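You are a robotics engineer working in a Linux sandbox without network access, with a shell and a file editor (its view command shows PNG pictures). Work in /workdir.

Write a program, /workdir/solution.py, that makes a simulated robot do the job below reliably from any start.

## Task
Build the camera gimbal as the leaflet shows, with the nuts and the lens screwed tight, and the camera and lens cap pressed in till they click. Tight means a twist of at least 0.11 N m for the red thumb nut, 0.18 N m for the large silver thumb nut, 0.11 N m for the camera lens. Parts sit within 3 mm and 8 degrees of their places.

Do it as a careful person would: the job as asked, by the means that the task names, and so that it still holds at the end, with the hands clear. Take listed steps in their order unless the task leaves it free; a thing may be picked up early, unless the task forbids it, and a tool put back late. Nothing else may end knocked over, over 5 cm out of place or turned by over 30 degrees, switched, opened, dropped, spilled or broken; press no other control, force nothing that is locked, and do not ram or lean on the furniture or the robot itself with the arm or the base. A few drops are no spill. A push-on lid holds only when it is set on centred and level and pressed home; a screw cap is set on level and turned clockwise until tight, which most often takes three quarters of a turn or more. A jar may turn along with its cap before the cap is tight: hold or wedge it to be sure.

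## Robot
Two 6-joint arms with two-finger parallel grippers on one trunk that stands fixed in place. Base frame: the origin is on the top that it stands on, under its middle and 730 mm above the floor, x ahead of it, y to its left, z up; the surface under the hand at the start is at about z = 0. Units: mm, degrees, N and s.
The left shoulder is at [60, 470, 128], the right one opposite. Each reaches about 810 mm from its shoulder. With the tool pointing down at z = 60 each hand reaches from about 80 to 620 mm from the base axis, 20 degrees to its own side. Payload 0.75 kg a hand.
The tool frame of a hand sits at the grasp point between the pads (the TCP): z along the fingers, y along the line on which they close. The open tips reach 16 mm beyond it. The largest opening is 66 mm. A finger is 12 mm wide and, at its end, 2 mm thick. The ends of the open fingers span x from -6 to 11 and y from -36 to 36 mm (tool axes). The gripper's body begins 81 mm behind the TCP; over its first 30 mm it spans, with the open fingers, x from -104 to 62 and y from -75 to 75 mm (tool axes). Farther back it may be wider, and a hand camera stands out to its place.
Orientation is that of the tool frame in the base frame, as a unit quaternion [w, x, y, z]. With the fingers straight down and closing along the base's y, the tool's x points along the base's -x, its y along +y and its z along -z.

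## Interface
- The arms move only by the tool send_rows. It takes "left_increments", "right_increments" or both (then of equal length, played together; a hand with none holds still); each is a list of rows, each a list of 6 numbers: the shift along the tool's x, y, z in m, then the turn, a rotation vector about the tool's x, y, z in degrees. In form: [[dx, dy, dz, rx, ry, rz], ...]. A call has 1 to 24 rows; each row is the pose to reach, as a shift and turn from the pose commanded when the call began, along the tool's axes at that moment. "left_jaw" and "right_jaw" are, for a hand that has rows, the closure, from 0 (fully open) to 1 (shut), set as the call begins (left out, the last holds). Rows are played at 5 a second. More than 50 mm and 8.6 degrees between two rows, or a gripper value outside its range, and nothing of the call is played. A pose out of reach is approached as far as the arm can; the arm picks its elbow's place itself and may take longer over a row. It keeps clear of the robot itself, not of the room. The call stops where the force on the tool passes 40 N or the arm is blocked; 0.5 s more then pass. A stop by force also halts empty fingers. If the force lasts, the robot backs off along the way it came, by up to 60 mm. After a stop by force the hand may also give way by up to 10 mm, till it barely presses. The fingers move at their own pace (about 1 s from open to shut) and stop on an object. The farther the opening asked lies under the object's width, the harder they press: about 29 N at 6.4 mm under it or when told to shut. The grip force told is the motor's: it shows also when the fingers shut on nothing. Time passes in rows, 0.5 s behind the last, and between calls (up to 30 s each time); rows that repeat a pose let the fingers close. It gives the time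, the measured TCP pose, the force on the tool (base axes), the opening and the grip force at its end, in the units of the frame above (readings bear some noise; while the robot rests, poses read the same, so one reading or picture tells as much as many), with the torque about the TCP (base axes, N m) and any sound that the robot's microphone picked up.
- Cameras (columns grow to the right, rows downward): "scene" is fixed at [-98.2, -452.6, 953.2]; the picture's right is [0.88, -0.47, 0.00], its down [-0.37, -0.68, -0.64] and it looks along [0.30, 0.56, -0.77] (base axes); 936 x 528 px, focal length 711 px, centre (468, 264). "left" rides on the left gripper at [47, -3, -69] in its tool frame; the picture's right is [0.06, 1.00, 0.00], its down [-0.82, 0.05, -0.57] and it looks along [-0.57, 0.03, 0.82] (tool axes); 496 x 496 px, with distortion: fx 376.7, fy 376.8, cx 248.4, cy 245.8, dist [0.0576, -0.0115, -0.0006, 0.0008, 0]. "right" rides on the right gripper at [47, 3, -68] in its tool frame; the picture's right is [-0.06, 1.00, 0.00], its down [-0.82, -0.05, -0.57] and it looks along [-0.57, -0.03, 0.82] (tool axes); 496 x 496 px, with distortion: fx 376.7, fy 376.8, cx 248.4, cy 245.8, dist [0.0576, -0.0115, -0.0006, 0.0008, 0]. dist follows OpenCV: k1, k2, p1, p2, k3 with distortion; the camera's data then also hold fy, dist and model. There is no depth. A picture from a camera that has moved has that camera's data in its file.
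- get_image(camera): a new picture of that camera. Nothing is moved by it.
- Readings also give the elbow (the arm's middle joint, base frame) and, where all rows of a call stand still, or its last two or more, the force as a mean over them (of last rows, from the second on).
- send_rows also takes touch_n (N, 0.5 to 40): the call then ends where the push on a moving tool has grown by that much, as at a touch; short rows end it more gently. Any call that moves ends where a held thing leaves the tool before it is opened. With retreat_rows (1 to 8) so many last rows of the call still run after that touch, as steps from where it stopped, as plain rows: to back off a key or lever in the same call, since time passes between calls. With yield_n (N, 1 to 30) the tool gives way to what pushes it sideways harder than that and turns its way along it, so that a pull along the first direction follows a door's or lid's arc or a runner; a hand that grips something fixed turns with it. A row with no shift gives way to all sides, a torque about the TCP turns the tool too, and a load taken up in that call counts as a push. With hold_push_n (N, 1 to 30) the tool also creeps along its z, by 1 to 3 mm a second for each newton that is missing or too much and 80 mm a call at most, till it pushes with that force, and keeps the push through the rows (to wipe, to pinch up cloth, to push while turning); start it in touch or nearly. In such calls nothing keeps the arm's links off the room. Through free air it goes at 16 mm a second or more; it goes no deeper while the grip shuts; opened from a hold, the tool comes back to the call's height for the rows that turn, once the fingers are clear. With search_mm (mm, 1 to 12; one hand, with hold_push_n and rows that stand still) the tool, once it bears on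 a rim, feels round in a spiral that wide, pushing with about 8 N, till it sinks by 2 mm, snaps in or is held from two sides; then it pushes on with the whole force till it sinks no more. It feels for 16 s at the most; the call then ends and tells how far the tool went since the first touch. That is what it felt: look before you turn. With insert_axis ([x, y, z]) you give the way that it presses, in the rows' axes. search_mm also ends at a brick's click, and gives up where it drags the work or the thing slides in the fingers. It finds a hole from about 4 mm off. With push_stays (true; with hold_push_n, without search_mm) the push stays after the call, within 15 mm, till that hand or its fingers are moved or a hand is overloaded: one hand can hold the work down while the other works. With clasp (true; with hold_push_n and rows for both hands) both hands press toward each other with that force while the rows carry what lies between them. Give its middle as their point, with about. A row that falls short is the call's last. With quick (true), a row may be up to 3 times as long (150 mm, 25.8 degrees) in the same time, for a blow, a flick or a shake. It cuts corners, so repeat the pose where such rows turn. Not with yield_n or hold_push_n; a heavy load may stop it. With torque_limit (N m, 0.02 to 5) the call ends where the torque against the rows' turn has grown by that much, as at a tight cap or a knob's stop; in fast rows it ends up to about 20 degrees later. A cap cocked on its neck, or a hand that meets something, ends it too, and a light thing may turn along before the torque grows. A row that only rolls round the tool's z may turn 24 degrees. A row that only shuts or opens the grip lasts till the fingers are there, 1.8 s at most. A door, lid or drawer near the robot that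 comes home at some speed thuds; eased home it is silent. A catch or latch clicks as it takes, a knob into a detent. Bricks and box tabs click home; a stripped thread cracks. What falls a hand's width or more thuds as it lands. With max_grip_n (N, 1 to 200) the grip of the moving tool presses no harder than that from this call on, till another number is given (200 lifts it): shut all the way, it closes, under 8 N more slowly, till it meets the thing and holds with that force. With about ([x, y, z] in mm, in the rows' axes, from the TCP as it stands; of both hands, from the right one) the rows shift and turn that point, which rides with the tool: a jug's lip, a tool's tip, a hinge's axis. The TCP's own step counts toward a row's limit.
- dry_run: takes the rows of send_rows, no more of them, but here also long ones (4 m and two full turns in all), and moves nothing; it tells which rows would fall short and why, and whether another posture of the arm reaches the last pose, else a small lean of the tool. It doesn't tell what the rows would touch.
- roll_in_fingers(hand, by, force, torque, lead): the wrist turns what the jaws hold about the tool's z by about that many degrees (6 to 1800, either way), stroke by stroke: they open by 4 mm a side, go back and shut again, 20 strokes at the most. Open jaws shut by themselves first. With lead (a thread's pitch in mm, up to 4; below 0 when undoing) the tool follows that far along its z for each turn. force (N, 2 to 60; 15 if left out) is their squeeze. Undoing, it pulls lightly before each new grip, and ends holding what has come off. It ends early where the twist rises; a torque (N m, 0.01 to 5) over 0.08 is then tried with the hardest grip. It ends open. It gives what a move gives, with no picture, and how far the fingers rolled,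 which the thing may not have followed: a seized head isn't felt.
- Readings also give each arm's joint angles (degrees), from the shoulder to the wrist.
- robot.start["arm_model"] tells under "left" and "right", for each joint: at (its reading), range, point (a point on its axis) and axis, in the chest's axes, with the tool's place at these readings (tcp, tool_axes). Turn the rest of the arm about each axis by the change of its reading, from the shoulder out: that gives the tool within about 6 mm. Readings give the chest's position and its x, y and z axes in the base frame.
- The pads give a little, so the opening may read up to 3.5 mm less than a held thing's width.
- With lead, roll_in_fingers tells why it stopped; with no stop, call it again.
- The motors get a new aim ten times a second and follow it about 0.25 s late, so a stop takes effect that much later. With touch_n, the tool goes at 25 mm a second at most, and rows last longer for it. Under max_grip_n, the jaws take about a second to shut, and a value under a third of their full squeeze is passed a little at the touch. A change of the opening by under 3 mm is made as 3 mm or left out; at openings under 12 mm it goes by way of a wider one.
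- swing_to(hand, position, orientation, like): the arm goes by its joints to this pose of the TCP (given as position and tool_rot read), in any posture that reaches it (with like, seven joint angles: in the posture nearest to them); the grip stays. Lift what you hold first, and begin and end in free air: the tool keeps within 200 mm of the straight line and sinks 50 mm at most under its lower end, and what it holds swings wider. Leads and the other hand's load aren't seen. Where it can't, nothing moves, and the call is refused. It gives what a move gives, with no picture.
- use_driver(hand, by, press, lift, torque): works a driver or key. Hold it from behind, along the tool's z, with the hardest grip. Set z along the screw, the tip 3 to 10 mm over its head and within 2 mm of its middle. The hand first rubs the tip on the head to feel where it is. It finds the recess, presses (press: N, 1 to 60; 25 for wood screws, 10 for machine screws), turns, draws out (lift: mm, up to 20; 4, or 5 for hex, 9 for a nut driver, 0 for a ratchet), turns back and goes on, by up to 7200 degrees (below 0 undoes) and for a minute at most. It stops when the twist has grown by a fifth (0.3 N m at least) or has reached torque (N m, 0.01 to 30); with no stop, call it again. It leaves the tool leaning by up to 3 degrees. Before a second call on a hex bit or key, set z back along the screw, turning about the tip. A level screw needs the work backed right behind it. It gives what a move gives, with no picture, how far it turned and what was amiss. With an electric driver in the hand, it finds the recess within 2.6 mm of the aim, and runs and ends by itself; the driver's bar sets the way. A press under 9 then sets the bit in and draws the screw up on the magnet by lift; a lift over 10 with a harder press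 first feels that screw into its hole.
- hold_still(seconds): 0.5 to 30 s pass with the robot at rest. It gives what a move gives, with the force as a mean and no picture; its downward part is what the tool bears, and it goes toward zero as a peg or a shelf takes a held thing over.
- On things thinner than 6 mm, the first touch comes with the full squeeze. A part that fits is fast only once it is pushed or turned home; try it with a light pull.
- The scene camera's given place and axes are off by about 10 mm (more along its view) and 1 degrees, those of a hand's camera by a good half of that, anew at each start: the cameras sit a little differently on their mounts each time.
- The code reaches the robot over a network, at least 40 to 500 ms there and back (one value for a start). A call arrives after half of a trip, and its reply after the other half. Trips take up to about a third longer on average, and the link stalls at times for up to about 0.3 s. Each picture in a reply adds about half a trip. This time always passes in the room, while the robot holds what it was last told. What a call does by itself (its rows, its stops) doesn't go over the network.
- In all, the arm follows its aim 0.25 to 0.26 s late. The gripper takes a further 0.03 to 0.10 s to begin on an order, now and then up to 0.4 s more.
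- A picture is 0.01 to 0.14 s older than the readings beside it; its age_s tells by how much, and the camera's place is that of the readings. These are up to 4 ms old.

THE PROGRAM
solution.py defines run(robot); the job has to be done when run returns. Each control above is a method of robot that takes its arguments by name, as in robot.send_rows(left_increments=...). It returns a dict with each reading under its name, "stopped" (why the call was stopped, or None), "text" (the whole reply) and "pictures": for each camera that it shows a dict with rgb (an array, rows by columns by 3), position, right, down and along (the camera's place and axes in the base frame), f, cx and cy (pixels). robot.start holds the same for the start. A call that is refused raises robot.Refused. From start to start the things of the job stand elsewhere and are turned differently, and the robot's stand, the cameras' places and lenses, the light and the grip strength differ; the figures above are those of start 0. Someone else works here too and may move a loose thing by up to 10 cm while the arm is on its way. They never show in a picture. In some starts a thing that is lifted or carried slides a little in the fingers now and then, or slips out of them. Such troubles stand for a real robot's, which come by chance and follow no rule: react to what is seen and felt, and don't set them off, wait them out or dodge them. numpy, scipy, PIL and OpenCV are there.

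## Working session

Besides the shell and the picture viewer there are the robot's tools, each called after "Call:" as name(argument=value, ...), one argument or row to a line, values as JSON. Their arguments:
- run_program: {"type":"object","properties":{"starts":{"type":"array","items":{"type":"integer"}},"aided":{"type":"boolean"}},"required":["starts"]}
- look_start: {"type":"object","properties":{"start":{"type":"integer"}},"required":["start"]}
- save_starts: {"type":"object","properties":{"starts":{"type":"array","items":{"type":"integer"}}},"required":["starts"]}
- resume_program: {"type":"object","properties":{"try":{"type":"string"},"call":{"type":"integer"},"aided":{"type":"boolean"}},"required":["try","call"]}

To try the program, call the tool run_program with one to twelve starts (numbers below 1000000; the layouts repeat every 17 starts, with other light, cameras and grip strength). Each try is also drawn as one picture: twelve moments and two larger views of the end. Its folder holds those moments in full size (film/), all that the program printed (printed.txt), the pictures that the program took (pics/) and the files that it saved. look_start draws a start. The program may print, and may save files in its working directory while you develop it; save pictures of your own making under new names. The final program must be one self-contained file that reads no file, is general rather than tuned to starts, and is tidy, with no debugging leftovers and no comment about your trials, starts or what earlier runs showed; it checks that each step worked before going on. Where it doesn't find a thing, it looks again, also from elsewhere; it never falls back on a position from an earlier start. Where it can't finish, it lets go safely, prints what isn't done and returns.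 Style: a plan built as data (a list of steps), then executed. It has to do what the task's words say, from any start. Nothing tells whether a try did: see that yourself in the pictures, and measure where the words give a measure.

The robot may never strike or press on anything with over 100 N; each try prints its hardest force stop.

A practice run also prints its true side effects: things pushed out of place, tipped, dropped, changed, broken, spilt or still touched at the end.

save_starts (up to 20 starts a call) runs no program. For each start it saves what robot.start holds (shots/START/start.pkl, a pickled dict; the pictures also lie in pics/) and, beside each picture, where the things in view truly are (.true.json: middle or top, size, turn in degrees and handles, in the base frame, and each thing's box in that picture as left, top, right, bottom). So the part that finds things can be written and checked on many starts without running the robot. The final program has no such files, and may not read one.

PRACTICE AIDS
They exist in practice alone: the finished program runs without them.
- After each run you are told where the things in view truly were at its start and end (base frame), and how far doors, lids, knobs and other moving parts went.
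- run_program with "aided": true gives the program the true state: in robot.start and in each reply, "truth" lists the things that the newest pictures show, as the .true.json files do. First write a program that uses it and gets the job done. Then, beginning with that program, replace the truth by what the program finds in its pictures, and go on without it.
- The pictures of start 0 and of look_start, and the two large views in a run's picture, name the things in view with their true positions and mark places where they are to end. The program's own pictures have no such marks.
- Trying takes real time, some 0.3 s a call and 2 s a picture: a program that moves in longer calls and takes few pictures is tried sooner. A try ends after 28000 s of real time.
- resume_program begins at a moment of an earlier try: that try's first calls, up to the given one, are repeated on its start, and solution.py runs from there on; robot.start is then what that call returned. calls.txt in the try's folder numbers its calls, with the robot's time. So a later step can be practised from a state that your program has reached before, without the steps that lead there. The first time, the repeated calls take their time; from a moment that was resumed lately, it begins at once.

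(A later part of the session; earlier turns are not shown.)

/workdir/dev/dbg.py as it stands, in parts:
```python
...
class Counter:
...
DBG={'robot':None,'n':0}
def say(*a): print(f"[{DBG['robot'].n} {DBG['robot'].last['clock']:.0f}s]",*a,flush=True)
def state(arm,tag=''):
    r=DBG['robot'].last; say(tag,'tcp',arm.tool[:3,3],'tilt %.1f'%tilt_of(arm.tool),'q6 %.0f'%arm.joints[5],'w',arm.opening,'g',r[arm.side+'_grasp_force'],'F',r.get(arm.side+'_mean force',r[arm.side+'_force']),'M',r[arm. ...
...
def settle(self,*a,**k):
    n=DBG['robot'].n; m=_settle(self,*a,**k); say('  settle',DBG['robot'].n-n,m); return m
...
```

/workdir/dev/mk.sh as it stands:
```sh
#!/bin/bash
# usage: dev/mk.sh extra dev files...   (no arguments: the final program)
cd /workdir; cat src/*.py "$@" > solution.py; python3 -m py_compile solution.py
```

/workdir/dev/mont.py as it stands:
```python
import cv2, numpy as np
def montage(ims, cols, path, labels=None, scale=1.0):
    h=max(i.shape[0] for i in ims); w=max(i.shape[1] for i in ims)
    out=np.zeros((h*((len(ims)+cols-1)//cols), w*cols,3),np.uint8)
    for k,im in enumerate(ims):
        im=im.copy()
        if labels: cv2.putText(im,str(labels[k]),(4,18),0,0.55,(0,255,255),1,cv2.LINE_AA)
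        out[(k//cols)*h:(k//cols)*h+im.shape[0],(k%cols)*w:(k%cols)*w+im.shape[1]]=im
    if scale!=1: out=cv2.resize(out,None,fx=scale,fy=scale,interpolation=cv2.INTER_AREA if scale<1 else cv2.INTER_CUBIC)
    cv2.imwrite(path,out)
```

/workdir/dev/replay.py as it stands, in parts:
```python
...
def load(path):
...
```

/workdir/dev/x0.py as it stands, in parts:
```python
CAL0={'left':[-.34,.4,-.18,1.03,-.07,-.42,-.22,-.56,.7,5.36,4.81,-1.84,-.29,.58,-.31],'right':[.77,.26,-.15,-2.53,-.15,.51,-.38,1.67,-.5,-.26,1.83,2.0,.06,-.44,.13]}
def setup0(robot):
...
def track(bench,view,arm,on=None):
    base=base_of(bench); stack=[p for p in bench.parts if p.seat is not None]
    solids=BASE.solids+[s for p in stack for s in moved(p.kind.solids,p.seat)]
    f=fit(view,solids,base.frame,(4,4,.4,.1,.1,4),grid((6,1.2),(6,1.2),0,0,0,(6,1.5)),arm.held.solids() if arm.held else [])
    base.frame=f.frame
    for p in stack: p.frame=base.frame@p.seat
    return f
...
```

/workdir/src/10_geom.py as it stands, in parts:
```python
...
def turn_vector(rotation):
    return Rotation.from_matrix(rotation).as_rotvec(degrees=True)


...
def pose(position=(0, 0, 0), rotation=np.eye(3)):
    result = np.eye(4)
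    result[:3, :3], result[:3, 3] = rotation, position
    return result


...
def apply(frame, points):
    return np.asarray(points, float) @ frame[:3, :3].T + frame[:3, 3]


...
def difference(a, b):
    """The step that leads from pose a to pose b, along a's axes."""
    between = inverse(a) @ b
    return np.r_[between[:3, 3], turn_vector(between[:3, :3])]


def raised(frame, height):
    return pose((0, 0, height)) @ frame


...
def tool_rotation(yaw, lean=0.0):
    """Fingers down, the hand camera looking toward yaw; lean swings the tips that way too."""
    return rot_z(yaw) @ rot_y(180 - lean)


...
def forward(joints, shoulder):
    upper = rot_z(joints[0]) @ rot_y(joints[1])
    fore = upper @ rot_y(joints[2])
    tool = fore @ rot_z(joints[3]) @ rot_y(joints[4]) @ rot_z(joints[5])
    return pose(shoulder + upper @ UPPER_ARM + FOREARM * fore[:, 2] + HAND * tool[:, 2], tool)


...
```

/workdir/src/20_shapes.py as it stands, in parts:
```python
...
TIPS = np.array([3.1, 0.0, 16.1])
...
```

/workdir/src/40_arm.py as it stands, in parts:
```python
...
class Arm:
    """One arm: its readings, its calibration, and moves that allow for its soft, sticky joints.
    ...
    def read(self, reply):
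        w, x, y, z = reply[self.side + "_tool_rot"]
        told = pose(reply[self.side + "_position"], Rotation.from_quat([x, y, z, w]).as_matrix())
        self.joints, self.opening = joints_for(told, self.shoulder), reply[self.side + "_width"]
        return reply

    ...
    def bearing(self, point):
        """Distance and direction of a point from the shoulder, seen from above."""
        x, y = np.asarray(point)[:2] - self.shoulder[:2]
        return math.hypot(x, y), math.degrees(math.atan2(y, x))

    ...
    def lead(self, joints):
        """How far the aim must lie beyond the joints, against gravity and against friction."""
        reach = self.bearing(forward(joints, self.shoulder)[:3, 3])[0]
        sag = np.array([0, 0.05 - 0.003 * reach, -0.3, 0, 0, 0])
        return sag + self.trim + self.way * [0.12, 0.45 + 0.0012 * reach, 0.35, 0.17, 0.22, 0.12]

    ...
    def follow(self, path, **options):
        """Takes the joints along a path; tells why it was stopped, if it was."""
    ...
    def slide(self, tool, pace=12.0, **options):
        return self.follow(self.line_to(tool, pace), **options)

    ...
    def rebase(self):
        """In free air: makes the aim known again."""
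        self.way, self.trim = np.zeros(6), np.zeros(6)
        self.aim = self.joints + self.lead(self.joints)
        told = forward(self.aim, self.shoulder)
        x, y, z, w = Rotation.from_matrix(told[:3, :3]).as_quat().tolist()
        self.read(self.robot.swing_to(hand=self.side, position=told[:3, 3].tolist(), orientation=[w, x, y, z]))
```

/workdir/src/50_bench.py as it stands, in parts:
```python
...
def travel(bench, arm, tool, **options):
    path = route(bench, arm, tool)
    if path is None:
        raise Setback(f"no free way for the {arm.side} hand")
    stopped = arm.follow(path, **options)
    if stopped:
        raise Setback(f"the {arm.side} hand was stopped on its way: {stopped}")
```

```bash
cd /workdir; cat dev/dbg.py dev/x0.py dev/e8.py dev/replay.py dev/t15.py dev/show.py dev/rec2.py dev/e9.py
```

```text
# ======================= dev only
import pickle, os, time, json, sys
np.set_printoptions(suppress=True,precision=2,linewidth=220)
class Counter:
    def __init__(s,robot,n=0): s.r=robot; s.start=robot.start; s.Refused=robot.Refused; s.n=n; s.last=robot.start; s.truth=robot.start.get('truth')
    def __getattr__(s,name):
        f=getattr(s.r,name)
        def g(**kw):
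            s.n+=1; out=f(**kw)
            if name!='get_image': s.last=out
            elif out.get('truth'): s.truth=out['truth']
            t=[l for l in out['text'].split('\n') if l and not l.startswith(('left','right','chest','clock','truth'))] if name!='get_image' else []
            if t: say('  >',name,{k:v for k,v in kw.items() if 'incr' not in k and k not in('position','orientation')},t)
            return out
        return g
DBG={'robot':None,'n':0}
def say(*a): print(f"[{DBG['robot'].n} {DBG['robot'].last['clock']:.0f}s]",*a,flush=True)
def state(arm,tag=''):
    r=DBG['robot'].last; say(tag,'tcp',arm.tool[:3,3],'tilt %.1f'%tilt_of(arm.tool),'q6 %.0f'%arm.joints[5],'w',arm.opening,'g',r[arm.side+'_grasp_force'],'F',r.get(arm.side+'_mean force',r[arm.side+'_force']),'M',r[arm.side+'_moment'],*(['part',(arm.tool@arm.hold)[:3,3]] if arm.held else []))
def true(name,near=None):
    T=[t for t in DBG['robot'].truth or [] if name in t['name']]
    if near is not None and T: T=[min(T,key=lambda t:np.linalg.norm(np.array(t['centre'])-near))]
    return [(t['centre'],t['yaw'],t['tilt'],t['foot_top_z']) for t in T]
_fit=fit
def fit(view,solids,frame,spread,steps=None,blockers=(),pivot=None):
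    f=_fit(view,solids,frame,spread,steps,blockers,pivot)
    if DBG.get('quiet'): return f
    who=sys._getframe(1).f_code.co_name; n=DBG['robot'].n
    say('  fit',who,'q %.2f n %d'%(f.quality,f.samples),'at',f.frame[:3,3],'moved',f.frame[:3,3]-frame[:3,3],turn_vector(f.frame[:3,:3]@frame[:3,:3].T))
    if DBG.get('im',(0,))[0] is not view: DBG['im']=(view,cv2.resize((255*(view.rgb[:,:,::-1]/255.)**.7).astype(np.uint8),None,fx=2,fy=2,interpolation=cv2.INTER_CUBIC),[0])
    _,im,k=DBG['im']
    for u in view.project(view.outline(moved(solids,f.frame),view.fingers()+list(blockers))[0]): cv2.circle(im,tuple(np.round((u*2+.5)*8).astype(int)),10,[(0,255,255),(255,255,0),(255,0,255),(0,255,0)][k[0]%4],-1,cv2.LINE_AA,3)
    k[0]+=1; os.makedirs('fits',exist_ok=True); cv2.imwrite(f'fits/{n:04d}.jpg',im)
    return f
_settle=Arm.settle
def settle(self,*a,**k):
    n=DBG['robot'].n; m=_settle(self,*a,**k); say('  settle',DBG['robot'].n-n,m); return m
Arm.settle=settle
def save_state(bench,arms,extra=None):
    idx=lambda p: None if p is None else bench.parts.index(p)
    d=dict(n=DBG['robot'].n,parts=[(p.kind.name,{k:v for k,v in p.__dict__.items() if k!='kind'}) for p in bench.parts],fixtures=[f.corners for f in bench.fixtures],bench={k:v for k,v in bench.__dict__.items() if isinstance(v,np.ndarray)},
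      arms=[{k:(idx(v) if k=='held' else v) for k,v in a.__dict__.items() if k!='robot'} for a in arms],extra=extra)
    os.makedirs('ck',exist_ok=True); pickle.dump(d,open(f"ck/{d['n']}.pkl",'wb')); say('CHECKPOINT',extra)
def load_state(path,robot):
    d=pickle.load(open(path,'rb')); robot.n=d['n']; K={k.name:k for k,_ in KIT}; bench=Bench(); bench.__dict__.update(d['bench'])
    bench.fixtures=[Solid(c) for c in d['fixtures']]
    for n,v in d['parts']: p=Part(K[n],None); p.__dict__.update(v); bench.parts.append(p)
    arms=[]
    for v in d['arms']:
        a=Arm.__new__(Arm); a.__dict__.update(v); a.robot=robot; a.held=None if v['held'] is None else bench.parts[v['held']]; arms.append(a)
    return bench,arms,d['extra']
CAL0={'left':[-.34,.4,-.18,1.03,-.07,-.42,-.22,-.56,.7,5.36,4.81,-1.84,-.29,.58,-.31],'right':[.77,.26,-.15,-2.53,-.15,.51,-.38,1.67,-.5,-.26,1.83,2.0,.06,-.44,.13]}
def setup0(robot):
    bench=Bench(); arms=[Arm(robot,s) for s in('left','right')]
    for a in arms: a.errors=np.array(CAL0[a.side])
    N={'mounting':BASE,'blue':BLUE,'white':WHITE,'floating':FLOAT,'motor':MOTOR,'yoke':YOKE,'red':RED}
    for t in json.load(open('/workdir/shots/0/pics/000_scene.true.json'))['things']:
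        k=[v for n,v in N.items() if n in t['name']][0]; bench.parts.append(Part(k,pose((*t['centre'][:2],0),rot_z(t['yaw']))))
    bench.parts+=[Part(k,pose((x,y,0),rot_z(a))) for k,x,y,a in[(CAMERA,462,-90,86),(LENS,228,-116,0),(CAP,437,-244,0),(SILVER,62,-72,0)]]
    bench.fixtures.append(Solid(np.array([(x,y,z) for y in(-130,290) for x,z in((545,0),(690,280),(760,0))],float)))
    return bench,arms
def first(bench,kind,arm): return min([p for p in bench.parts if p.kind is kind and p.seat is None],key=lambda p:arm.bearing(p.middle)[0])
def base_of(bench): return [p for p in bench.parts if p.kind is BASE][0]
def track(bench,view,arm,on=None):
    base=base_of(bench); stack=[p for p in bench.parts if p.seat is not None]
    solids=BASE.solids+[s for p in stack for s in moved(p.kind.solids,p.seat)]
    f=fit(view,solids,base.frame,(4,4,.4,.1,.1,4),grid((6,1.2),(6,1.2),0,0,0,(6,1.5)),arm.held.solids() if arm.held else [])
    base.frame=f.frame
    for p in stack: p.frame=base.frame@p.seat
    return f
def over(bench,arm,seat,entry,bias=(0,0),yaw=None,look=25,hover=2.5,second=True):
    """bring held part over its seat"""
    base=base_of(bench); part=arm.held
    if yaw is None: yaw=arm.bearing(apply(base.frame,seat[:3,3]))[1]
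    def goal(z):
        F=pose((*bias,0))@base.frame@pose((*seat[:2,3],z),seat[:3,:3]); per=part.kind.period or 1
        return min((F@pose(rotation=rot_z(a))@inverse(arm.hold) for a in range(0,360,per)),key=lambda T:abs(wrap(yaw_of(T)+180-yaw)))
    travel(bench,arm,goal(entry+look))
    v=arm.look(); check_hold(v,arm); track(bench,v,arm)
    pt=arm.hold[:3,3]
    arm.slide(goal(entry+hover+1),pace=6); arm.settle(goal(entry+hover),pt)
    if second:
        v=arm.look(); check_hold(v,arm); track(bench,v,arm); arm.settle(goal(entry+hover),arm.hold[:3,3])
    say('true',true('mounting'),true(part.kind.name.split()[-2] if part.kind.name!='yoke' and ' ' in part.kind.name else 'yoke',part.middle))
    return goal
def depth(bench,arm): return apply(inverse(base_of(bench).frame),(arm.tool@arm.hold)[:3,3])
def seated(bench,arm,seat):
    p=arm.held; let_go(arm,50); p.seat=seat; p.frame=base_of(bench).frame@seat
    v=arm.look(); track(bench,v,arm); say('true',true('mounting'),true(p.kind.name.split()[-2] if ' ' in p.kind.name else p.kind.name,p.middle))
def relay(bench,arm,part,xy,leans=(0,15,30,-15)):
    pick_up(bench,arm,part,leans); check_hold(arm.look(),arm); state(arm,'held'); say('true',true(part.kind.name.split()[0],part.middle))
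    T=min((pose((*xy,0),rot_z(a))@inverse(arm.hold) for a in range(0,360,15)),key=lambda T:abs(arm.joints_to(T)[5])+abs(arm.joints_to(T)[3]))
    travel(bench,arm,raised(T,40)); check_hold(arm.look(),arm); arm.slide(raised(T,4),pace=8); state(arm,'low'); arm.press(2,4); state(arm,'down'); let_go(arm,60)
    spot(bench,arm.look(),part); say('true',true(part.kind.name.split()[0],part.middle))
def park(bench,arm): travel(bench,arm,pose(arm.shoulder*[1,1,0]+[290,0,200],tool_rotation(0)))
def run(robot):
    robot=DBG['robot']=Counter(robot); bench,arms=setup0(robot); L,R=arms
    relay(bench,L,base_of(bench),(230,190)); save_state(bench,arms,'moved')
    for stud,bias in zip(STUDS,(0,.8,1.3,1.8)):
        p=first(bench,BLUE,L); pick_up(bench,L,p,(0,15)); seat=pose((*stud,6))
        for b in (bias,0):
            goal=over(bench,L,seat,47,(b,0)); L.press(2,5); state(L,'pressed'); say('bias',b,'depth',depth(bench,L))
            if depth(bench,L)[2]<43: break
            L.slide(goal(60)); L.rebase()
        L.press(3,16); state(L,'home'); say('depth',depth(bench,L)); seated(bench,L,seat)
    save_state(bench,arms,'blue')
    print('\n'*60)
import glob,pickle,sys,time,json
exec(''.join(open(f).read() for f in sorted(glob.glob('src/*.py'))))
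from mont import montage
np.set_printoptions(suppress=True,precision=2,linewidth=220)
NAMES={'mounting':BASE,'blue':BLUE,'white':WHITE,'floating':FLOAT,'motor':MOTOR,'yoke':YOKE,'red':RED,'silver':SILVER,'cap':CAP,'camera lens':LENS,'camera':CAMERA}
def kind_of(name):
    for n,k in NAMES.items():
        if n in name: return k
class R: pass
def load(path):
    log=pickle.load(open(path,'rb')); r=R(); r.start=log[0][2]; arms={k:Arm(r,k) for k in('left','right')}; views=[]; truth={}
    for n,kw,out in log:
        for t in out.get('truth') or []: truth[(t['name'],*t['centre'])]=t
        if n=='get_image':
            a=arms[kw['camera']]; pic=out['pictures'][a.side]
            views.append(View(a,pic))
        else:
            for a in arms.values(): a.read(out)
    for a in arms.values(): a.mat=mat_colour([v.rgb for v in views if v.arm is a])
    return list(arms.values()),views,list(truth.values())
exec(open('dev/replay.py').read())
for s in sys.argv[1:]:
    arms,views,truth=load(f'runs/012_start{s}/log.pkl'); t0=time.time()
    tips=[finger_pixels([v for v in views if v.arm is a]) for a in arms]
    for v in views: v.locate()
    ROUND=[k for k,_ in KIT if not k.period]; t1=time.time()
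    seen=[x for v in views for x in sightings(v,ROUND,10)]; t2=time.time(); n1=len(seen)
    calibrate(arms,views,seen,tips,np.geomspace(30,1,14)); t3=time.time(); e1=[a.errors.copy() for a in arms]
    seen=[x for v in views for x in sightings(v,[k for k,_ in KIT])]; t4=time.time()
    calibrate(arms,views,seen,tips,(1,.5,.3))
    print(s,n1,len(seen),np.diff([t0,t1,t2,t3,t4]),[a.mat for a in arms])
    for a,e in zip(arms,e1): print('  ',a.errors,abs(a.errors-e).max().round(2))
    pickle.dump([a.errors for a in arms],open(f'dev/cal{s}.pkl','wb'))
    C=[]
    for x in seen:
        for c in C:
            if np.linalg.norm(c[0].frame[:2,3]-x.frame[:2,3])<8 and c[0].kind is x.kind: c.append(x); break
        else: C.append([x])
    out=[]
    for c in sorted(C,key=lambda c:c[0].kind.name):
        P=np.array([x.frame[:2,3] for x in c]); T=[np.array(t['centre'][:2]) for t in truth if kind_of(t['name']) is c[0].kind]
        d=min([np.median(P,0)-t for t in T],key=np.linalg.norm) if T else np.median(P,0)
        out.append(f"{c[0].kind.name[:6]} n{len(c)} q{np.mean([x.quality for x in c]):.2f} sd{P.std(0).max():.1f} {d.round(1).tolist()}")
    print('  ',len(C),'; '.join(out))
import sys,cv2,glob
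from mont import montage
run=glob.glob(f'runs/{sys.argv[1]}*')[0]; cols=int(sys.argv[2]); scale=float(sys.argv[3])
ims=[cv2.imread(f'{run}/fits/{int(n):04d}.jpg') if glob.glob(f'{run}/fits/{int(n):04d}.jpg') else cv2.resize(cv2.imread(glob.glob(f'{run}/pics/{int(n):03d}_*.png')[0]),None,fx=2,fy=2) for n in sys.argv[4:]]
montage([cv2.resize(i,None,fx=scale,fy=scale,interpolation=cv2.INTER_AREA) for i in ims],cols,'view/a.png',sys.argv[4:])
import pickle
class Rec:
    def __init__(s, robot):
        s.r = robot; s.start = robot.start; s.Refused = robot.Refused; s.log = [('start', {}, robot.start)]
    def __getattr__(s, name):
        f = getattr(s.r, name)
        def g(**kw):
            out = f(**kw); s.log.append((name, kw, out)); return out
        return g
    def save(s): pickle.dump(s.log, open('log.pkl', 'wb'))
def run(robot):
    robot=Rec(robot); arms=[Arm(robot,s) for s in('left','right')]
    for a in arms: list(tour(a,[PARK]))
    for a in arms:
        a.rebase()
        for _ in tour(a,SURVEY): robot.get_image(camera=a.side)
        list(tour(a,[PARK]))
    robot.save(); print([r['stopped'] for n,k,r in robot.log if r.get('stopped')])
```

View /workdir/start0/pics/000_scene.png

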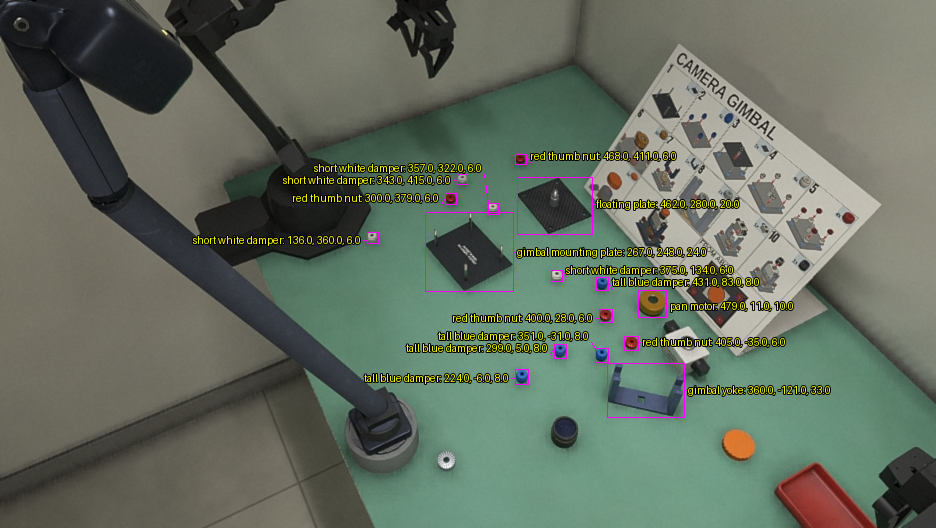

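```bash
cd /workdir; cat > dev/t16.py <<'EOF'
exec(open('dev/replay.py').read())
arms,views,truth=load('runs/012_start0/log.pkl')
print([a.mat for a in arms]); print(pickle.load(open('dev/cal0.pkl','rb')))
for t in truth: print(t)
EOF
python3 dev/t16.py | cut -c1-330 | head -8; sed -n 1,12p runs/011_start0/calls.txt | cut -c1-200; ls runs/011_start0 | head -20
```

```text
[array([ 99., 138., 117.]), array([105., 144., 120.])]
[array([-0.51,  0.51, -0.05,  1.04, -0.14, -0.5 ,  0.68, -0.94,  2.63,  5.42,  4.97, -1.9 , -0.29,  0.48, -0.26]), array([ 0.81,  0.16, -0.28, -2.48, -0.01,  0.6 , -0.68,  0.94, -1.54,  0.1 ,  1.66,  1.92, -0.03, -0.36, -0.03])]
{'name': 'gimbal mounting plate', 'centre': [267.0, 248.0, 24.0], 'size': [124.0, 100.0, 47.0], 'yaw': 96.0, 'tilt': 0, 'foot_top_z': [0.0, 47.0]}
{'name': 'tall blue damper', 'centre': [299.0, 5.0, 8.0], 'size': [18.0, 18.0, 16.0], 'yaw': 125.0, 'tilt': 0, 'foot_top_z': [0.0, 16.0]}
{'name': 'short white damper', 'centre': [357.0, 322.0, 6.0], 'size': [18.0, 18.0, 12.0], 'yaw': 93.0, 'tilt': 0, 'foot_top_z': [0.0, 12.0]}
{'name': 'tall blue damper', 'centre': [224.0, -6.0, 8.0], 'size': [18.0, 18.0, 16.0], 'yaw': -95.0, 'tilt': 0, 'foot_top_z': [0.0, 16.0]}
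{'name': 'short white damper', 'centre': [136.0, 360.0, 6.0], 'size': [18.0, 18.0, 12.0], 'yaw': -109.0, 'tilt': 0, 'foot_top_z': [0.0, 12.0]}
{'name': 'tall blue damper', 'centre': [351.0, -31.0, 8.0], 'size': [18.0, 18.0, 16.0], 'yaw': 71.0, 'tilt': 0, 'foot_top_z': [0.0, 16.0]}
1 3.1 s send_rows
2 3.4 s get_image
3 5.6 s send_rows
4 7.9 s send_rows
5 9.0 s send_rows
6 10.2 s send_rows
7 11.4 s send_rows
8 12.6 s send_rows
9 14.2 s send_rows
10 16.1 s send_rows
11 16.5 s get_image
12 19.1 s send_rows
calls.txt
ck
film
film.png
fits
pics
printed.txt
solution.py
```

```bash
cd /workdir; python3 - <<'EOF'
import re
s=open('dev/x0.py').read()
s=s[:s.index('def track(')]
s=s.replace(s[s.index("CAL0="):s.index("def setup0")],"CAL0={'left':[-0.51,0.51,-0.05,1.04,-0.14,-0.5,0.68,-0.94,2.63,5.42,4.97,-1.9,-0.29,0.48,-0.26],'right':[0.81,0.16,-0.28,-2.48,-0.01,0.6,-0.68,0.94,-1.54,0.1,1.66,1.92,-0.03,-0.36,-0.03]}\n")
s=s.replace("for a in arms: a.errors=np.array(CAL0[a.side])","for a,m in zip(arms,([99.,138,117],[105.,144,120])): a.errors=np.array(CAL0[a.side]); a.mat=np.array(m)")
open('dev/x1.py','w').write(s)
EOF
cat >> dev/dbg.py <<'EOF'
LOG=[]
_send=Arm.send
def send(self,rows,opening=None,**o):
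    r=_send(self,rows,opening,**o); s=self.side
    LOG.append((DBG['robot'].n,s,self.aim.copy(),self.joints.copy(),r.get(s+'_mean force',r[s+'_force']),r[s+'_moment'],self.way.copy(),o.get('hold_push_n'),r['stopped']))
    return r
Arm.send=send
def dump(): pickle.dump(LOG,open('sends.pkl','wb')); print('\n'*60)
EOF
cat > dev/e10.py <<'EOF'
def run(robot):
    robot=DBG['robot']=Counter(robot); bench,arms=setup0(robot)
    rng=np.random.default_rng(0)
    for a in arms:
        a.rebase()
        for r in (300,450):
            a.slide(pose(a.shoulder*[1,1,0]+[r,0,130],tool_rotation(0)))
            for k in range(14):
                a.way=rng.uniform(-1,1,6)*1.3
                aim=a.joints+a.lead(a.joints)
                a.send([difference(forward(a.aim,a.shoulder),forward(aim,a.shoulder))]*3)
    dump()
EOF
dev/mk.sh dev/dbg.py dev/x1.py dev/e10.py
```

```text
(no output)
```

Call:
run_program(
  starts=[0],
  aided=true,
)

```text
start 0: the program ran to its end; ended at 93 s after 62 calls; force stops 0; side effects: none; picture: runs/013_start0/film.png
truly, at the start (base frame, mm): gimbal mounting plate middle [267.0, 248.0, 24.0], turned 96.0 degrees; tall blue damper middle [299.0, 5.0, 8.0], turned 125.0 degrees; short white damper middle [357.0, 322.0, 6.0], turned 93.0 degrees; tall blue damper middle [224.0, -6.0, 8.0], turned -95.0 degrees; short white damper middle [136.0, 360.0, 6.0], turned -109.0 degrees; tall blue damper middle [351.0, -31.0, 8.0], turned 71.0 degrees; short white damper middle [375.0, 134.0, 6.0], turned 172.0 degrees; tall blue damper middle [431.0, 83.0, 8.0], turned 125.0 degrees; short white damper middle [343.0, 415.0, 6.0], turned 126.0 degrees; floating plate middle [462.0, 280.0, 20.0], turned -90.0 degrees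; pan motor middle [479.0, 11.0, 10.0], turned -144.0 degrees; gimbal yoke middle [360.0, -121.0, 33.0], turned 138.0 degrees; red thumb nut middle [300.0, 379.0, 6.0], turned 64.0 degrees; red thumb nut middle [400.0, 28.0, 6.0], turned -59.0 degrees; red thumb nut middle [405.0, -35.0, 6.0], turned 101.0 degrees; red thumb nut middle [468.0, 411.0, 6.0], turned -3.0 degrees
truly, at the end (base frame, mm): gimbal mounting plate middle [267.0, 248.0, 24.0], turned 96.0 degrees; tall blue damper middle [299.0, 5.0, 8.0], turned 125.0 degrees; short white damper middle [357.0, 322.0, 6.0], turned 93.0 degrees; tall blue damper middle [224.0, -6.0, 8.0], turned -95.0 degrees; short white damper middle [136.0, 360.0, 6.0], turned -109.0 degrees; tall blue damper middle [351.0, -31.0, 8.0], turned 71.0 degrees; short white damper middle [375.0, 134.0, 6.0], turned 172.0 degrees; tall blue damper middle [431.0, 83.0, 8.0], turned 125.0 degrees; short white damper middle [343.0, 415.0, 6.0], turned 126.0 degrees; floating plate middle [462.0, 280.0, 20.0], turned -90.0 degrees; pan motor middle [479.0, 11.0, 10.0], turned -144.0 degrees; gimbal yoke middle [360.0, -121.0, 33.0], turned 138.0 degrees; red thumb nut middle [300.0, 379.0, 6.0], turned 64.0 degrees; red thumb nut middle [400.0, 28.0, 6.0], turned -59.0 degrees; red thumb nut middle [405.0, -35.0, 6.0], turned 101.0 degrees; red thumb nut middle [468.0, 411.0, 6.0], turned -3.0 degrees
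```

```bash
cd /workdir; cat > dev/t17.py <<'EOF'
exec(open('dev/replay.py').read())
L=pickle.load(open(sys.argv[1],'rb'))
def jac(q,sh):
    T=forward(q,sh); J=[]
    for u in np.eye(6):
        T2=forward(q+.01*u,sh); J.append(np.r_[(T2[:3,3]-T[:3,3])/1000/np.radians(.01),turn_vector(T2[:3,:3]@T[:3,:3].T)/.01])
    return np.array(J)
X=[];Y=[];R=[]
for n,s,aim,q,F,M,way,hp,st in L:
    if hp or st: continue
    sh=np.array([59.8,470*(1 if s=='left' else -1),127.9]); X.append(aim-q); Y.append(jac(q,sh)@np.r_[F,M]); R.append(np.linalg.norm(forward(q,sh)[:2,3]-sh[:2]))
X,Y,R=map(np.array,(X,Y,R))
for j in range(6):
    A=np.c_[X[:,j],np.ones(len(X)),R-380]; c=np.linalg.lstsq(A,Y[:,j],rcond=None)[0]
    print(j+1,'k Nm/deg %.2f  Nm/rad %.0f'%(c[0],c[0]*57.3),'zero lag at 380: %.2f slope %.4f'%(-c[1]/c[0],-c[2]/c[0]),'res',np.std(A@c-Y[:,j]).round(3),'tau range',Y[:,j].min().round(2),Y[:,j].max().round(2))
EOF
python3 dev/t17.py runs/013_start0/sends.pkl
```

```text
1 k Nm/deg -0.25  Nm/rad -14 zero lag at 380: -0.12 slope 0.0006 res 0.106 tau range -0.28 0.32
2 k Nm/deg -0.20  Nm/rad -12 zero lag at 380: -0.70 slope -0.0015 res 0.268 tau range -0.56 0.75
3 k Nm/deg -1.47  Nm/rad -84 zero lag at 380: -0.35 slope 0.0014 res 0.523 tau range -1.59 1.54
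4 k Nm/deg 0.06  Nm/rad 4 zero lag at 380: 0.32 slope -0.0021 res 0.059 tau range -0.19 0.1
5 k Nm/deg 0.16  Nm/rad 9 zero lag at 380: 0.56 slope -0.0077 res 0.401 tau range -0.81 1.0
6 k Nm/deg 0.03  Nm/rad 2 zero lag at 380: 0.01 slope 0.0010 res 0.017 tau range -0.05 0.03
```

```bash
cd /workdir; cat > dev/e10.py <<'EOF'
def run(robot):
    robot=DBG['robot']=Counter(robot); bench,arms=setup0(robot)
    a=arms[0]; a.rebase()
    for xy in ((270,500),(430,500),(540,470)):
        T=pose((*xy,17),tool_rotation(0))
        a.slide(raised(T,80),opening=0); a.slide(raised(T,8)); a.settle(raised(T,3)); state(a,'hover')
        q0=a.joints.copy(); a.way=np.array([0,1,0,0,0,0]); aim0=q0+a.lead(q0); r=a.bearing(T[:3,3])[0]
        for d in list(range(0,22,2)):
            aim=aim0+np.degrees(d/r)*np.array([0,1,.6*(d>4),0,0,0])
            rep=a.send([difference(forward(a.aim,a.shoulder),forward(aim,a.shoulder))]*3)
            say(d,'tip',apply(a.tool,TIPS),'dq',a.joints-q0,'lag',a.aim-a.joints,rep['left_mean force'],rep['left_moment'])
            if rep['stopped']: break
        a.slide(raised(T,80))
    dump()
EOF
dev/mk.sh dev/dbg.py dev/x1.py dev/e10.py
```

```text
(no output)
```

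Call:
run_program(
  starts=[0],
)

```text
start 0: the program ran to its end; ended at 80 s after 50 calls; force stops 1, the hardest at 41 N; side effects: none; picture: runs/014_start0/film.png
truly, at the start (base frame, mm): gimbal mounting plate middle [267.0, 248.0, 24.0], turned 96.0 degrees; tall blue damper middle [299.0, 5.0, 8.0], turned 125.0 degrees; short white damper middle [357.0, 322.0, 6.0], turned 93.0 degrees; tall blue damper middle [224.0, -6.0, 8.0], turned -95.0 degrees; short white damper middle [136.0, 360.0, 6.0], turned -109.0 degrees; tall blue damper middle [351.0, -31.0, 8.0], turned 71.0 degrees; short white damper middle [375.0, 134.0, 6.0], turned 172.0 degrees; tall blue damper middle [431.0, 83.0, 8.0], turned 125.0 degrees; short white damper middle [343.0, 415.0, 6.0], turned 126.0 degrees; floating plate middle [462.0, 280.0, 20.0], turned -90.0 degrees; pan motor middle [479.0, 11.0, 10.0], turned -144.0 degrees; gimbal yoke middle [360.0, -121.0, 33.0], turned 138.0 degrees; red thumb nut middle [300.0, 379.0, 6.0], turned 64.0 degrees; red thumb nut middle [400.0, 28.0, 6.0], turned -59.0 degrees; red thumb nut middle [405.0, -35.0, 6.0], turned 101.0 degrees; red thumb nut middle [468.0, 411.0, 6.0], turned -3.0 degrees
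truly, at the end (base frame, mm): gimbal mounting plate middle [267.0, 248.0, 24.0], turned 96.0 degrees; tall blue damper middle [299.0, 5.0, 8.0], turned 125.0 degrees; short white damper middle [357.0, 322.0, 6.0], turned 93.0 degrees; tall blue damper middle [224.0, -6.0, 8.0], turned -95.0 degrees; short white damper middle [136.0, 360.0, 6.0], turned -109.0 degrees; tall blue damper middle [351.0, -31.0, 8.0], turned 71.0 degrees; short white damper middle [375.0, 134.0, 6.0], turned 172.0 degrees; tall blue damper middle [431.0, 83.0, 8.0], turned 125.0 degrees; short white damper middle [343.0, 415.0, 6.0], turned 126.0 degrees; floating plate middle [462.0, 280.0, 20.0], turned -90.0 degrees; pan motor middle [479.0, 11.0, 10.0], turned -144.0 degrees; gimbal yoke middle [360.0, -121.0, 33.0], turned 138.0 degrees; red thumb nut middle [300.0, 379.0, 6.0], turned 64.0 degrees; red thumb nut middle [400.0, 28.0, 6.0], turned -59.0 degrees; red thumb nut middle [405.0, -35.0, 6.0], turned 101.0 degrees; red thumb nut middle [468.0, 411.0, 6.0], turned -3.0 degrees
lag [ 0.03  0.03  0.14 -0.37 -0.28  0.3 ] [0.04, 0.1, 0.48] [-0.03, 0.02, 0.01]
[40 65s]   > send_rows {} ['stops so far: 1, the hardest at 41 N']
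[40 65s] 2 tip [536.38 470.37   3.28] dq [-0.05  0.05  0.04  0.26 -0.09 -0.16] lag [ 0.01  0.17  0.12 -0.36 -0.16  0.28] [-0.81, -0.12, 1.23] [-0.04, 0.08, 0.04]
[41 66s]   > send_rows {} ['stops so far: 1, the hardest at 41 N']
[41 66s] 4 tip [535.82 470.02   1.88] dq [ 0.01  0.15  0.15 -0.   -0.19  0.13] lag [-0.05  0.3   0.01 -0.11 -0.06 -0.02] [0.19, -0.07, 1.42] [0.02, 0.06, -0.03]
[42 68s]   > send_rows {} ['stops so far: 1, the hardest at 41 N']
[42 68s] 6 tip [534.76 470.03  -1.49] dq [ 0.01  0.57  0.13  0.   -0.13  0.13] lag [-0.05  0.13  0.45 -0.11 -0.12 -0.02] [0.99, -0.22, 3.05] [0.03, -0.04, 0.01]
[43 69s]   > send_rows {} ['stops so far: 1, the hardest at 41 N']
[43 69s] 8 tip [534.87 470.06  -1.49] dq [-0.04  0.59  0.1   0.13 -0.12  0.03] lag [-0.01  0.35  0.63 -0.24 -0.14  0.09] [-0.1, -0.24, 6.27] [-0.03, -0.14, -0.04]
[44 70s]   > send_rows {} ['stops so far: 1, the hardest at 41 N']
[44 70s] 10 tip [534.77 470.06  -1.59] dq [-0.04  0.58  0.14  0.13 -0.15  0.03] lag [-0.01  0.59  0.73 -0.24 -0.11  0.09] [2.89, -0.27, 9.7] [-0.02, 0.04, -0.01]
[45 72s]   > send_rows {} ['stops so far: 1, the hardest at 41 N']
[45 72s] 12 tip [534.77 470.06  -1.59] dq [-0.04  0.58  0.14  0.13 -0.15  0.03] lag [-0.01  0.83  0.88 -0.24 -0.11  0.09] [0.75, 0.07, 11.49] [-0.02, -0.15, -0.01]
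[46 73s]   > send_rows {} ['stops so far: 1, the hardest at 41 N']
[46 73s] 14 tip [534.83 470.05  -1.7 ] dq [-0.03  0.45  0.39  0.13 -0.5   0.04] lag [-0.01  1.2   0.77 -0.24  0.25  0.08] [4.21, 0.16, 17.07] [-0.01, 0.21, 0.0]
[47 75s]   > send_rows {} ['stops so far: 1, the hardest at 41 N']
[47 75s] 16 tip [534.83 470.05  -1.7 ] dq [-0.03  0.45  0.39  0.13 -0.5   0.04] lag [-0.01  1.44  0.91 -0.24  0.25  0.08] [5.56, 0.22, 16.85] [0.03, 0.18, -0.07]
[48 76s]   > send_rows {} ['stops so far: 1, the hardest at 41 N']
[48 76s] 18 tip [534.83 470.05  -1.7 ] dq [-0.03  0.45  0.39  0.13 -0.5   0.04] lag [-0.01  1.68  1.05 -0.24  0.25  0.08] [7.55, -0.23, 17.58] [-0.04, 0.13, 0.01]
[49 78s]   > send_rows {} ['stops so far: 1, the hardest at 41 N']
[49 78s] 20 tip [534.83 470.05  -1.7 ] dq [-0.03  0.45  0.39  0.13 -0.5   0.04] lag [-0.01  1.92  1.2  -0.24  0.25  0.08] [4.34, -0.39, 17.77] [0.05, -0.08, 0.03]
[50 80s]   > send_rows {} ['stops so far: 1, the hardest at 41 N']
```

```bash
cd /workdir; grep -v '^$' runs/014_start0/printed.txt | cut -c1-200
```

```text
[5 10s]   settle 2 [-0.07 -0.5  -0.59]
[5 10s] hover tcp [269.92 499.55  19.41] tilt 0.1 q6 9 w 0.0 g 22.5 F [0.0, 0.1, 1.7] M [-0.01, 0.08, 0.0]
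[6 11s] 0 tip [266.48 499.37   2.71] dq [ 0.08  0.14  0.02 -0.14 -0.03  0.18] lag [ 0.09 -0.07 -0.37  0.13  0.13 -0.  ] [-1.65, -0.45, -0.21] [0.0, -0.06, 0.03]
[7 12s] 2 tip [265.95 499.48   1.33] dq [ 0.06  0.63 -0.09 -0.04  0.04  0.09] lag [ 0.12 -0.03 -0.26  0.03  0.06  0.09] [-0.84, -0.25, 1.05] [-0.01, 0.02, 0.02]
[8 14s] 4 tip [265.41 499.58   0.84] dq [ 0.09  0.72 -0.04 -0.02  0.02  0.11] lag [ 0.08  0.43 -0.31  0.    0.08  0.07] [-2.84, -1.25, 8.54] [0.01, -0.01, -0.02]
[9 15s] 6 tip [265.38 499.58   0.75] dq [ 0.07  0.81 -0.11  0.01  0.11  0.07] lag [ 0.1   0.88  0.73 -0.02 -0.01  0.11] [2.4, -0.35, 17.9] [-0.01, -0.01, -0.05]
[10 16s] 8 tip [265.38 499.58   0.55] dq [ 0.07  0.85 -0.09  0.01  0.05  0.07] lag [ 0.1   1.38  1.04 -0.02  0.05  0.1 ] [2.33, -0.73, 27.37] [0.0, 0.0, -0.03]
[11 18s]   > send_rows {} ['stops so far: 1, the hardest at 41 N', 'stopped in row 3 (left hand): the force on the tool passed its limit at 41 N (the readings are from after the stop); the commanded p
[11 18s] 10 tip [265.4  498.14   0.74] dq [-0.18  0.71  0.   -0.18  0.   -0.15] lag [0. 0. 0. 0. 0. 0.] [4.7, 0.03, 37.27] [0.3, -0.11, 0.0]
[12 21s]   > send_rows {} ['stops so far: 1, the hardest at 41 N']
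[13 24s]   > send_rows {'left_jaw': 1.0} ['stops so far: 1, the hardest at 41 N']
[14 27s]   > send_rows {} ['stops so far: 1, the hardest at 41 N']
[15 28s]   > send_rows {} ['stops so far: 1, the hardest at 41 N']
[16 29s]   > send_rows {} ['stops so far: 1, the hardest at 41 N']
[17 30s]   > send_rows {} ['stops so far: 1, the hardest at 41 N']
[18 32s]   > send_rows {} ['stops so far: 1, the hardest at 41 N']
[19 33s]   > send_rows {} ['stops so far: 1, the hardest at 41 N']
[20 34s]   > send_rows {} ['stops so far: 1, the hardest at 41 N']
[21 35s]   > send_rows {} ['stops so far: 1, the hardest at 41 N']
[21 35s]   settle 7 [ 0.62 -0.28  0.72]
[21 35s] hover tcp [430.57 499.59  20.73] tilt 0.4 q6 5 w 0.0 g 0.0 F [3.9, 0.9, -0.5] M [-0.04, 0.05, 0.01]
[22 37s]   > send_rows {} ['stops so far: 1, the hardest at 41 N']
[22 37s] 0 tip [427.43 500.05   4.63] dq [-0.01 -0.02  0.03  0.15 -0.02 -0.1 ] lag [ 0.05  0.25 -0.1  -0.26  0.13  0.16] [-0.55, -0.39, 0.56] [-0.05, 0.08, -0.04]
[23 38s]   > send_rows {} ['stops so far: 1, the hardest at 41 N']
[23 38s] 2 tip [426.14 500.33   2.06] dq [ 0.08  0.43 -0.05  0.07  0.19  0.04] lag [-0.04  0.11 -0.03 -0.18 -0.08  0.01] [-2.92, -0.23, 0.43] [0.0, -0.08, 0.04]
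[24 39s]   > send_rows {} ['stops so far: 1, the hardest at 41 N']
[24 39s] 4 tip [426.43 500.42   0.95] dq [ 0.09  0.61 -0.06  0.06  0.02  0.06] lag [-0.06  0.24 -0.02 -0.18  0.09  0.  ] [-0.9, 0.12, 1.31] [0.01, 0.04, 0.02]
[25 41s]   > send_rows {} ['stops so far: 1, the hardest at 41 N']
[25 41s] 6 tip [425.96 500.22  -0.63] dq [ 0.06  0.86 -0.06  0.09  0.   -0.11] lag [-0.02  0.3   0.54 -0.21  0.11  0.17] [1.04, -0.41, 5.05] [-0.06, 0.0, -0.02]
[26 42s]   > send_rows {} ['stops so far: 1, the hardest at 41 N']
[26 42s] 8 tip [425.96 500.22  -0.63] dq [ 0.06  0.86 -0.06  0.09  0.   -0.11] lag [-0.02  0.61  0.72 -0.21  0.11  0.17] [3.34, -0.05, 9.36] [0.0, 0.01, -0.01]
[27 44s]   > send_rows {} ['stops so far: 1, the hardest at 41 N']
[27 44s] 10 tip [425.96 500.22  -0.73] dq [ 0.06  0.87 -0.05  0.09 -0.02 -0.11] lag [-0.02  0.91  0.9  -0.21  0.13  0.17] [3.56, -0.41, 13.77] [-0.04, 0.02, 0.0]
[28 45s]   > send_rows {} ['stops so far: 1, the hardest at 41 N']
[28 45s] 12 tip [425.96 500.22  -0.83] dq [ 0.06  0.88 -0.05  0.09 -0.03 -0.11] lag [-0.02  1.2   1.08 -0.21  0.14  0.17] [2.26, -0.94, 16.79] [-0.01, -0.07, -0.02]
[29 46s]   > send_rows {} ['stops so far: 1, the hardest at 41 N']
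[29 46s] 14 tip [425.96 500.22  -0.83] dq [ 0.06  0.88 -0.05  0.09 -0.03 -0.11] lag [-0.02  1.51  1.27 -0.21  0.14  0.17] [3.94, -0.67, 20.43] [-0.09, 0.02, -0.04]
[30 48s]   > send_rows {} ['stops so far: 1, the hardest at 41 N']
[30 48s] 16 tip [425.96 500.22  -0.83] dq [ 0.06  0.88 -0.05  0.09 -0.03 -0.11] lag [-0.02  1.82  1.45 -0.21  0.14  0.17] [5.95, -0.22, 23.81] [-0.08, -0.06, -0.02]
[31 49s]   > send_rows {} ['stops so far: 1, the hardest at 41 N']
[31 49s] 18 tip [425.96 500.22  -0.93] dq [ 0.06  0.89 -0.04  0.09 -0.05 -0.11] lag [-0.02  2.12  1.63 -0.21  0.16  0.17] [5.71, -0.14, 27.59] [-0.01, -0.19, -0.01]
[32 50s]   > send_rows {} ['stops so far: 1, the hardest at 41 N']
[32 50s] 20 tip [425.99 500.21  -1.04] dq [ 0.06  0.84  0.06  0.07 -0.22 -0.09] lag [-0.03  2.48  1.72 -0.19  0.33  0.15] [8.12, -0.16, 30.65] [0.0, 0.01, -0.03]
[33 53s]   > send_rows {} ['stops so far: 1, the hardest at 41 N']
[34 56s]   > send_rows {'left_jaw': 1.0} ['stops so far: 1, the hardest at 41 N']
[35 59s]   > send_rows {} ['stops so far: 1, the hardest at 41 N']
[36 60s]   > send_rows {} ['stops so far: 1, the hardest at 41 N']
[37 61s]   > send_rows {} ['stops so far: 1, the hardest at 41 N']
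[38 62s]   > send_rows {} ['stops so far: 1, the hardest at 41 N']
[38 62s]   settle 3 [-0.53 -0.09 -0.03]
[38 62s] hover tcp [539.47 469.95  19.97] tilt 0.1 q6 1 w 0.0 g 0.0 F [0.7, 0.3, -2.0] M [0.03, 0.08, -0.02]
[39 64s]   > send_rows {} ['stops so far: 1, the hardest at 41 N']
[39 64s] 0 tip [536.29 470.18   4.18] dq [-0.07 -0.04  0.01  0.26  0.03 -0.18] lag [ 0.03  0.03  0.14 -0.37 -0.28  0.3 ] [0.04, 0.1, 0.48] [-0.03, 0.02, 0.01]
[40 65s]   > send_rows {} ['stops so far: 1, the hardest at 41 N']
[40 65s] 2 tip [536.38 470.37   3.28] dq [-0.05  0.05  0.04  0.26 -0.09 -0.16] lag [ 0.01  0.17  0.12 -0.36 -0.16  0.28] [-0.81, -0.12, 1.23] [-0.04, 0.08, 0.04]
[41 66s]   > send_rows {} ['stops so far: 1, the hardest at 41 N']
[41 66s] 4 tip [535.82 470.02   1.88] dq [ 0.01  0.15  0.15 -0.   -0.19  0.13] lag [-0.05  0.3   0.01 -0.11 -0.06 -0.02] [0.19, -0.07, 1.42] [0.02, 0.06, -0.03]
[42 68s]   > send_rows {} ['stops so far: 1, the hardest at 41 N']
[42 68s] 6 tip [534.76 470.03  -1.49] dq [ 0.01  0.57  0.13  0.   -0.13  0.13] lag [-0.05  0.13  0.45 -0.11 -0.12 -0.02] [0.99, -0.22, 3.05] [0.03, -0.04, 0.01]
[43 69s]   > send_rows {} ['stops so far: 1, the hardest at 41 N']
[43 69s] 8 tip [534.87 470.06  -1.49] dq [-0.04  0.59  0.1   0.13 -0.12  0.03] lag [-0.01  0.35  0.63 -0.24 -0.14  0.09] [-0.1, -0.24, 6.27] [-0.03, -0.14, -0.04]
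[44 70s]   > send_rows {} ['stops so far: 1, the hardest at 41 N']
[44 70s] 10 tip [534.77 470.06  -1.59] dq [-0.04  0.58  0.14  0.13 -0.15  0.03] lag [-0.01  0.59  0.73 -0.24 -0.11  0.09] [2.89, -0.27, 9.7] [-0.02, 0.04, -0.01]
[45 72s]   > send_rows {} ['stops so far: 1, the hardest at 41 N']
[45 72s] 12 tip [534.77 470.06  -1.59] dq [-0.04  0.58  0.14  0.13 -0.15  0.03] lag [-0.01  0.83  0.88 -0.24 -0.11  0.09] [0.75, 0.07, 11.49] [-0.02, -0.15, -0.01]
[46 73s]   > send_rows {} ['stops so far: 1, the hardest at 41 N']
[46 73s] 14 tip [534.83 470.05  -1.7 ] dq [-0.03  0.45  0.39  0.13 -0.5   0.04] lag [-0.01  1.2   0.77 -0.24  0.25  0.08] [4.21, 0.16, 17.07] [-0.01, 0.21, 0.0]
[47 75s]   > send_rows {} ['stops so far: 1, the hardest at 41 N']
[47 75s] 16 tip [534.83 470.05  -1.7 ] dq [-0.03  0.45  0.39  0.13 -0.5   0.04] lag [-0.01  1.44  0.91 -0.24  0.25  0.08] [5.56, 0.22, 16.85] [0.03, 0.18, -0.07]
[48 76s]   > send_rows {} ['stops so far: 1, the hardest at 41 N']
[48 76s] 18 tip [534.83 470.05  -1.7 ] dq [-0.03  0.45  0.39  0.13 -0.5   0.04] lag [-0.01  1.68  1.05 -0.24  0.25  0.08] [7.55, -0.23, 17.58] [-0.04, 0.13, 0.01]
[49 78s]   > send_rows {} ['stops so far: 1, the hardest at 41 N']
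[49 78s] 20 tip [534.83 470.05  -1.7 ] dq [-0.03  0.45  0.39  0.13 -0.5   0.04] lag [-0.01  1.92  1.2  -0.24  0.25  0.08] [4.34, -0.39, 17.77] [0.05, -0.08, 0.03]
[50 80s]   > send_rows {} ['stops so far: 1, the hardest at 41 N']
```

```bash
cd /workdir; python3 - <<'EOF'
s=open('dev/dbg.py').read()
s=s.replace("'clock','truth'))]","'clock','truth','stops so far'))]").replace("say('  >',name,{k:v for k,v in kw.items() if 'incr' not in k and k not in('position','orientation')},t)","say('  >',name,{k:v for k,v in kw.items() if 'incr' not in k and k not in('position','orientation')},[l[:230] for l in t])")
s=s.replace("print('\\n'*60)","print('\\n'*3000)")
open('dev/dbg.py','w').write(s)
EOF
cat > dev/e10.py <<'EOF'
def run(robot):
    robot=DBG['robot']=Counter(robot); bench,arms=setup0(robot); out=[]
    for a,spots in zip(arms,([(250,480),(400,480),(540,470),(200,340),(150,220),(280,120),(380,200),(280,60),(230,60)],[(250,-330),(400,-320),(300,-200),(150,-220),(290,-60),(520,-300),(200,-190)])):
        a.rebase()
        for xy in spots:
            for roll in ((0,) if xy!=spots[3] else (0,90,-90)):
                T=pose((*xy,16),tool_rotation(a.bearing(xy)[1]+roll))
                try: travel(bench,a,raised(T,30),opening=0)
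                except Setback as e: say(e); continue
                a.slide(raised(T,5)); r=a.bearing(xy)[0]
                for k in range(6):
                    a.way=np.zeros(6); a.follow([a.joints+[0,np.degrees(3*(r/350)**.5/r),0,0,0,0]])
                    F=robot.last[a.side+'_force'][2]
                    if F>4 and k: break
                out.append((a.side,a.joints.copy())); raw=apply(forward(a.joints,a.shoulder),TIPS)
                say(a.side,'r %.0f h %.0f'%a.bearing(xy),roll,'cal',apply(a.tool,TIPS),'raw %.2f'%raw[2],F,k)
                a.slide(raised(T,30))
        travel(bench,a,pose(a.shoulder*[1,1,0]+[290,0,200],tool_rotation(0)))
    pickle.dump(out,open('touch.pkl','wb')); dump()
EOF
dev/mk.sh dev/dbg.py dev/x1.py dev/e10.py
```

```text
(no output)
```

Call:
run_program(
  starts=[0],
  aided=true,
)

```text
start 0: the program ran to its end; ended at 221 s after 129 calls; force stops 0; side effects: none; picture: runs/015_start0/film.png
truly, at the start (base frame, mm): gimbal mounting plate middle [267.0, 248.0, 24.0], turned 96.0 degrees; tall blue damper middle [299.0, 5.0, 8.0], turned 125.0 degrees; short white damper middle [357.0, 322.0, 6.0], turned 93.0 degrees; tall blue damper middle [224.0, -6.0, 8.0], turned -95.0 degrees; short white damper middle [136.0, 360.0, 6.0], turned -109.0 degrees; tall blue damper middle [351.0, -31.0, 8.0], turned 71.0 degrees; short white damper middle [375.0, 134.0, 6.0], turned 172.0 degrees; tall blue damper middle [431.0, 83.0, 8.0], turned 125.0 degrees; short white damper middle [343.0, 415.0, 6.0], turned 126.0 degrees; floating plate middle [462.0, 280.0, 20.0], turned -90.0 degrees; pan motor middle [479.0, 11.0, 10.0], turned -144.0 degrees; gimbal yoke middle [360.0, -121.0, 33.0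], turned 138.0 degrees; red thumb nut middle [300.0, 379.0, 6.0], turned 64.0 degrees; red thumb nut middle [400.0, 28.0, 6.0], turned -59.0 degrees; red thumb nut middle [405.0, -35.0, 6.0], turned 101.0 degrees; red thumb nut middle [468.0, 411.0, 6.0], turned -3.0 degrees
truly, at the end (base frame, mm): gimbal mounting plate middle [267.0, 248.0, 24.0], turned 96.0 degrees; tall blue damper middle [299.0, 5.0, 8.0], turned 125.0 degrees; short white damper middle [357.0, 322.0, 6.0], turned 93.0 degrees; tall blue damper middle [224.0, -6.0, 8.0], turned -95.0 degrees; short white damper middle [136.0, 360.0, 6.0], turned -109.0 degrees; tall blue damper middle [351.0, -31.0, 8.0], turned 71.0 degrees; short white damper middle [375.0, 134.0, 6.0], turned 172.0 degrees; tall blue damper middle [431.0, 83.0, 8.0], turned 125.0 degrees; short white damper middle [343.0, 415.0, 6.0], turned 126.0 degrees; floating plate middle [462.0, 280.0, 20.0], turned -90.0 degrees; pan motor middle [479.0, 11.0, 10.0], turned -144.0 degrees; gimbal yoke middle [360.0, -121.0, 33.0], turned 138.0 degrees; red thumb nut middle [300.0, 379.0, 6.0], turned 64.0 degrees; red thumb nut middle [400.0, 28.0, 6.0], turned -59.0 degrees; red thumb nut middle [405.0, -35.0, 6.0], turned 101.0 degrees; red thumb nut middle [468.0, 411.0, 6.0], turned -3.0 degrees
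```

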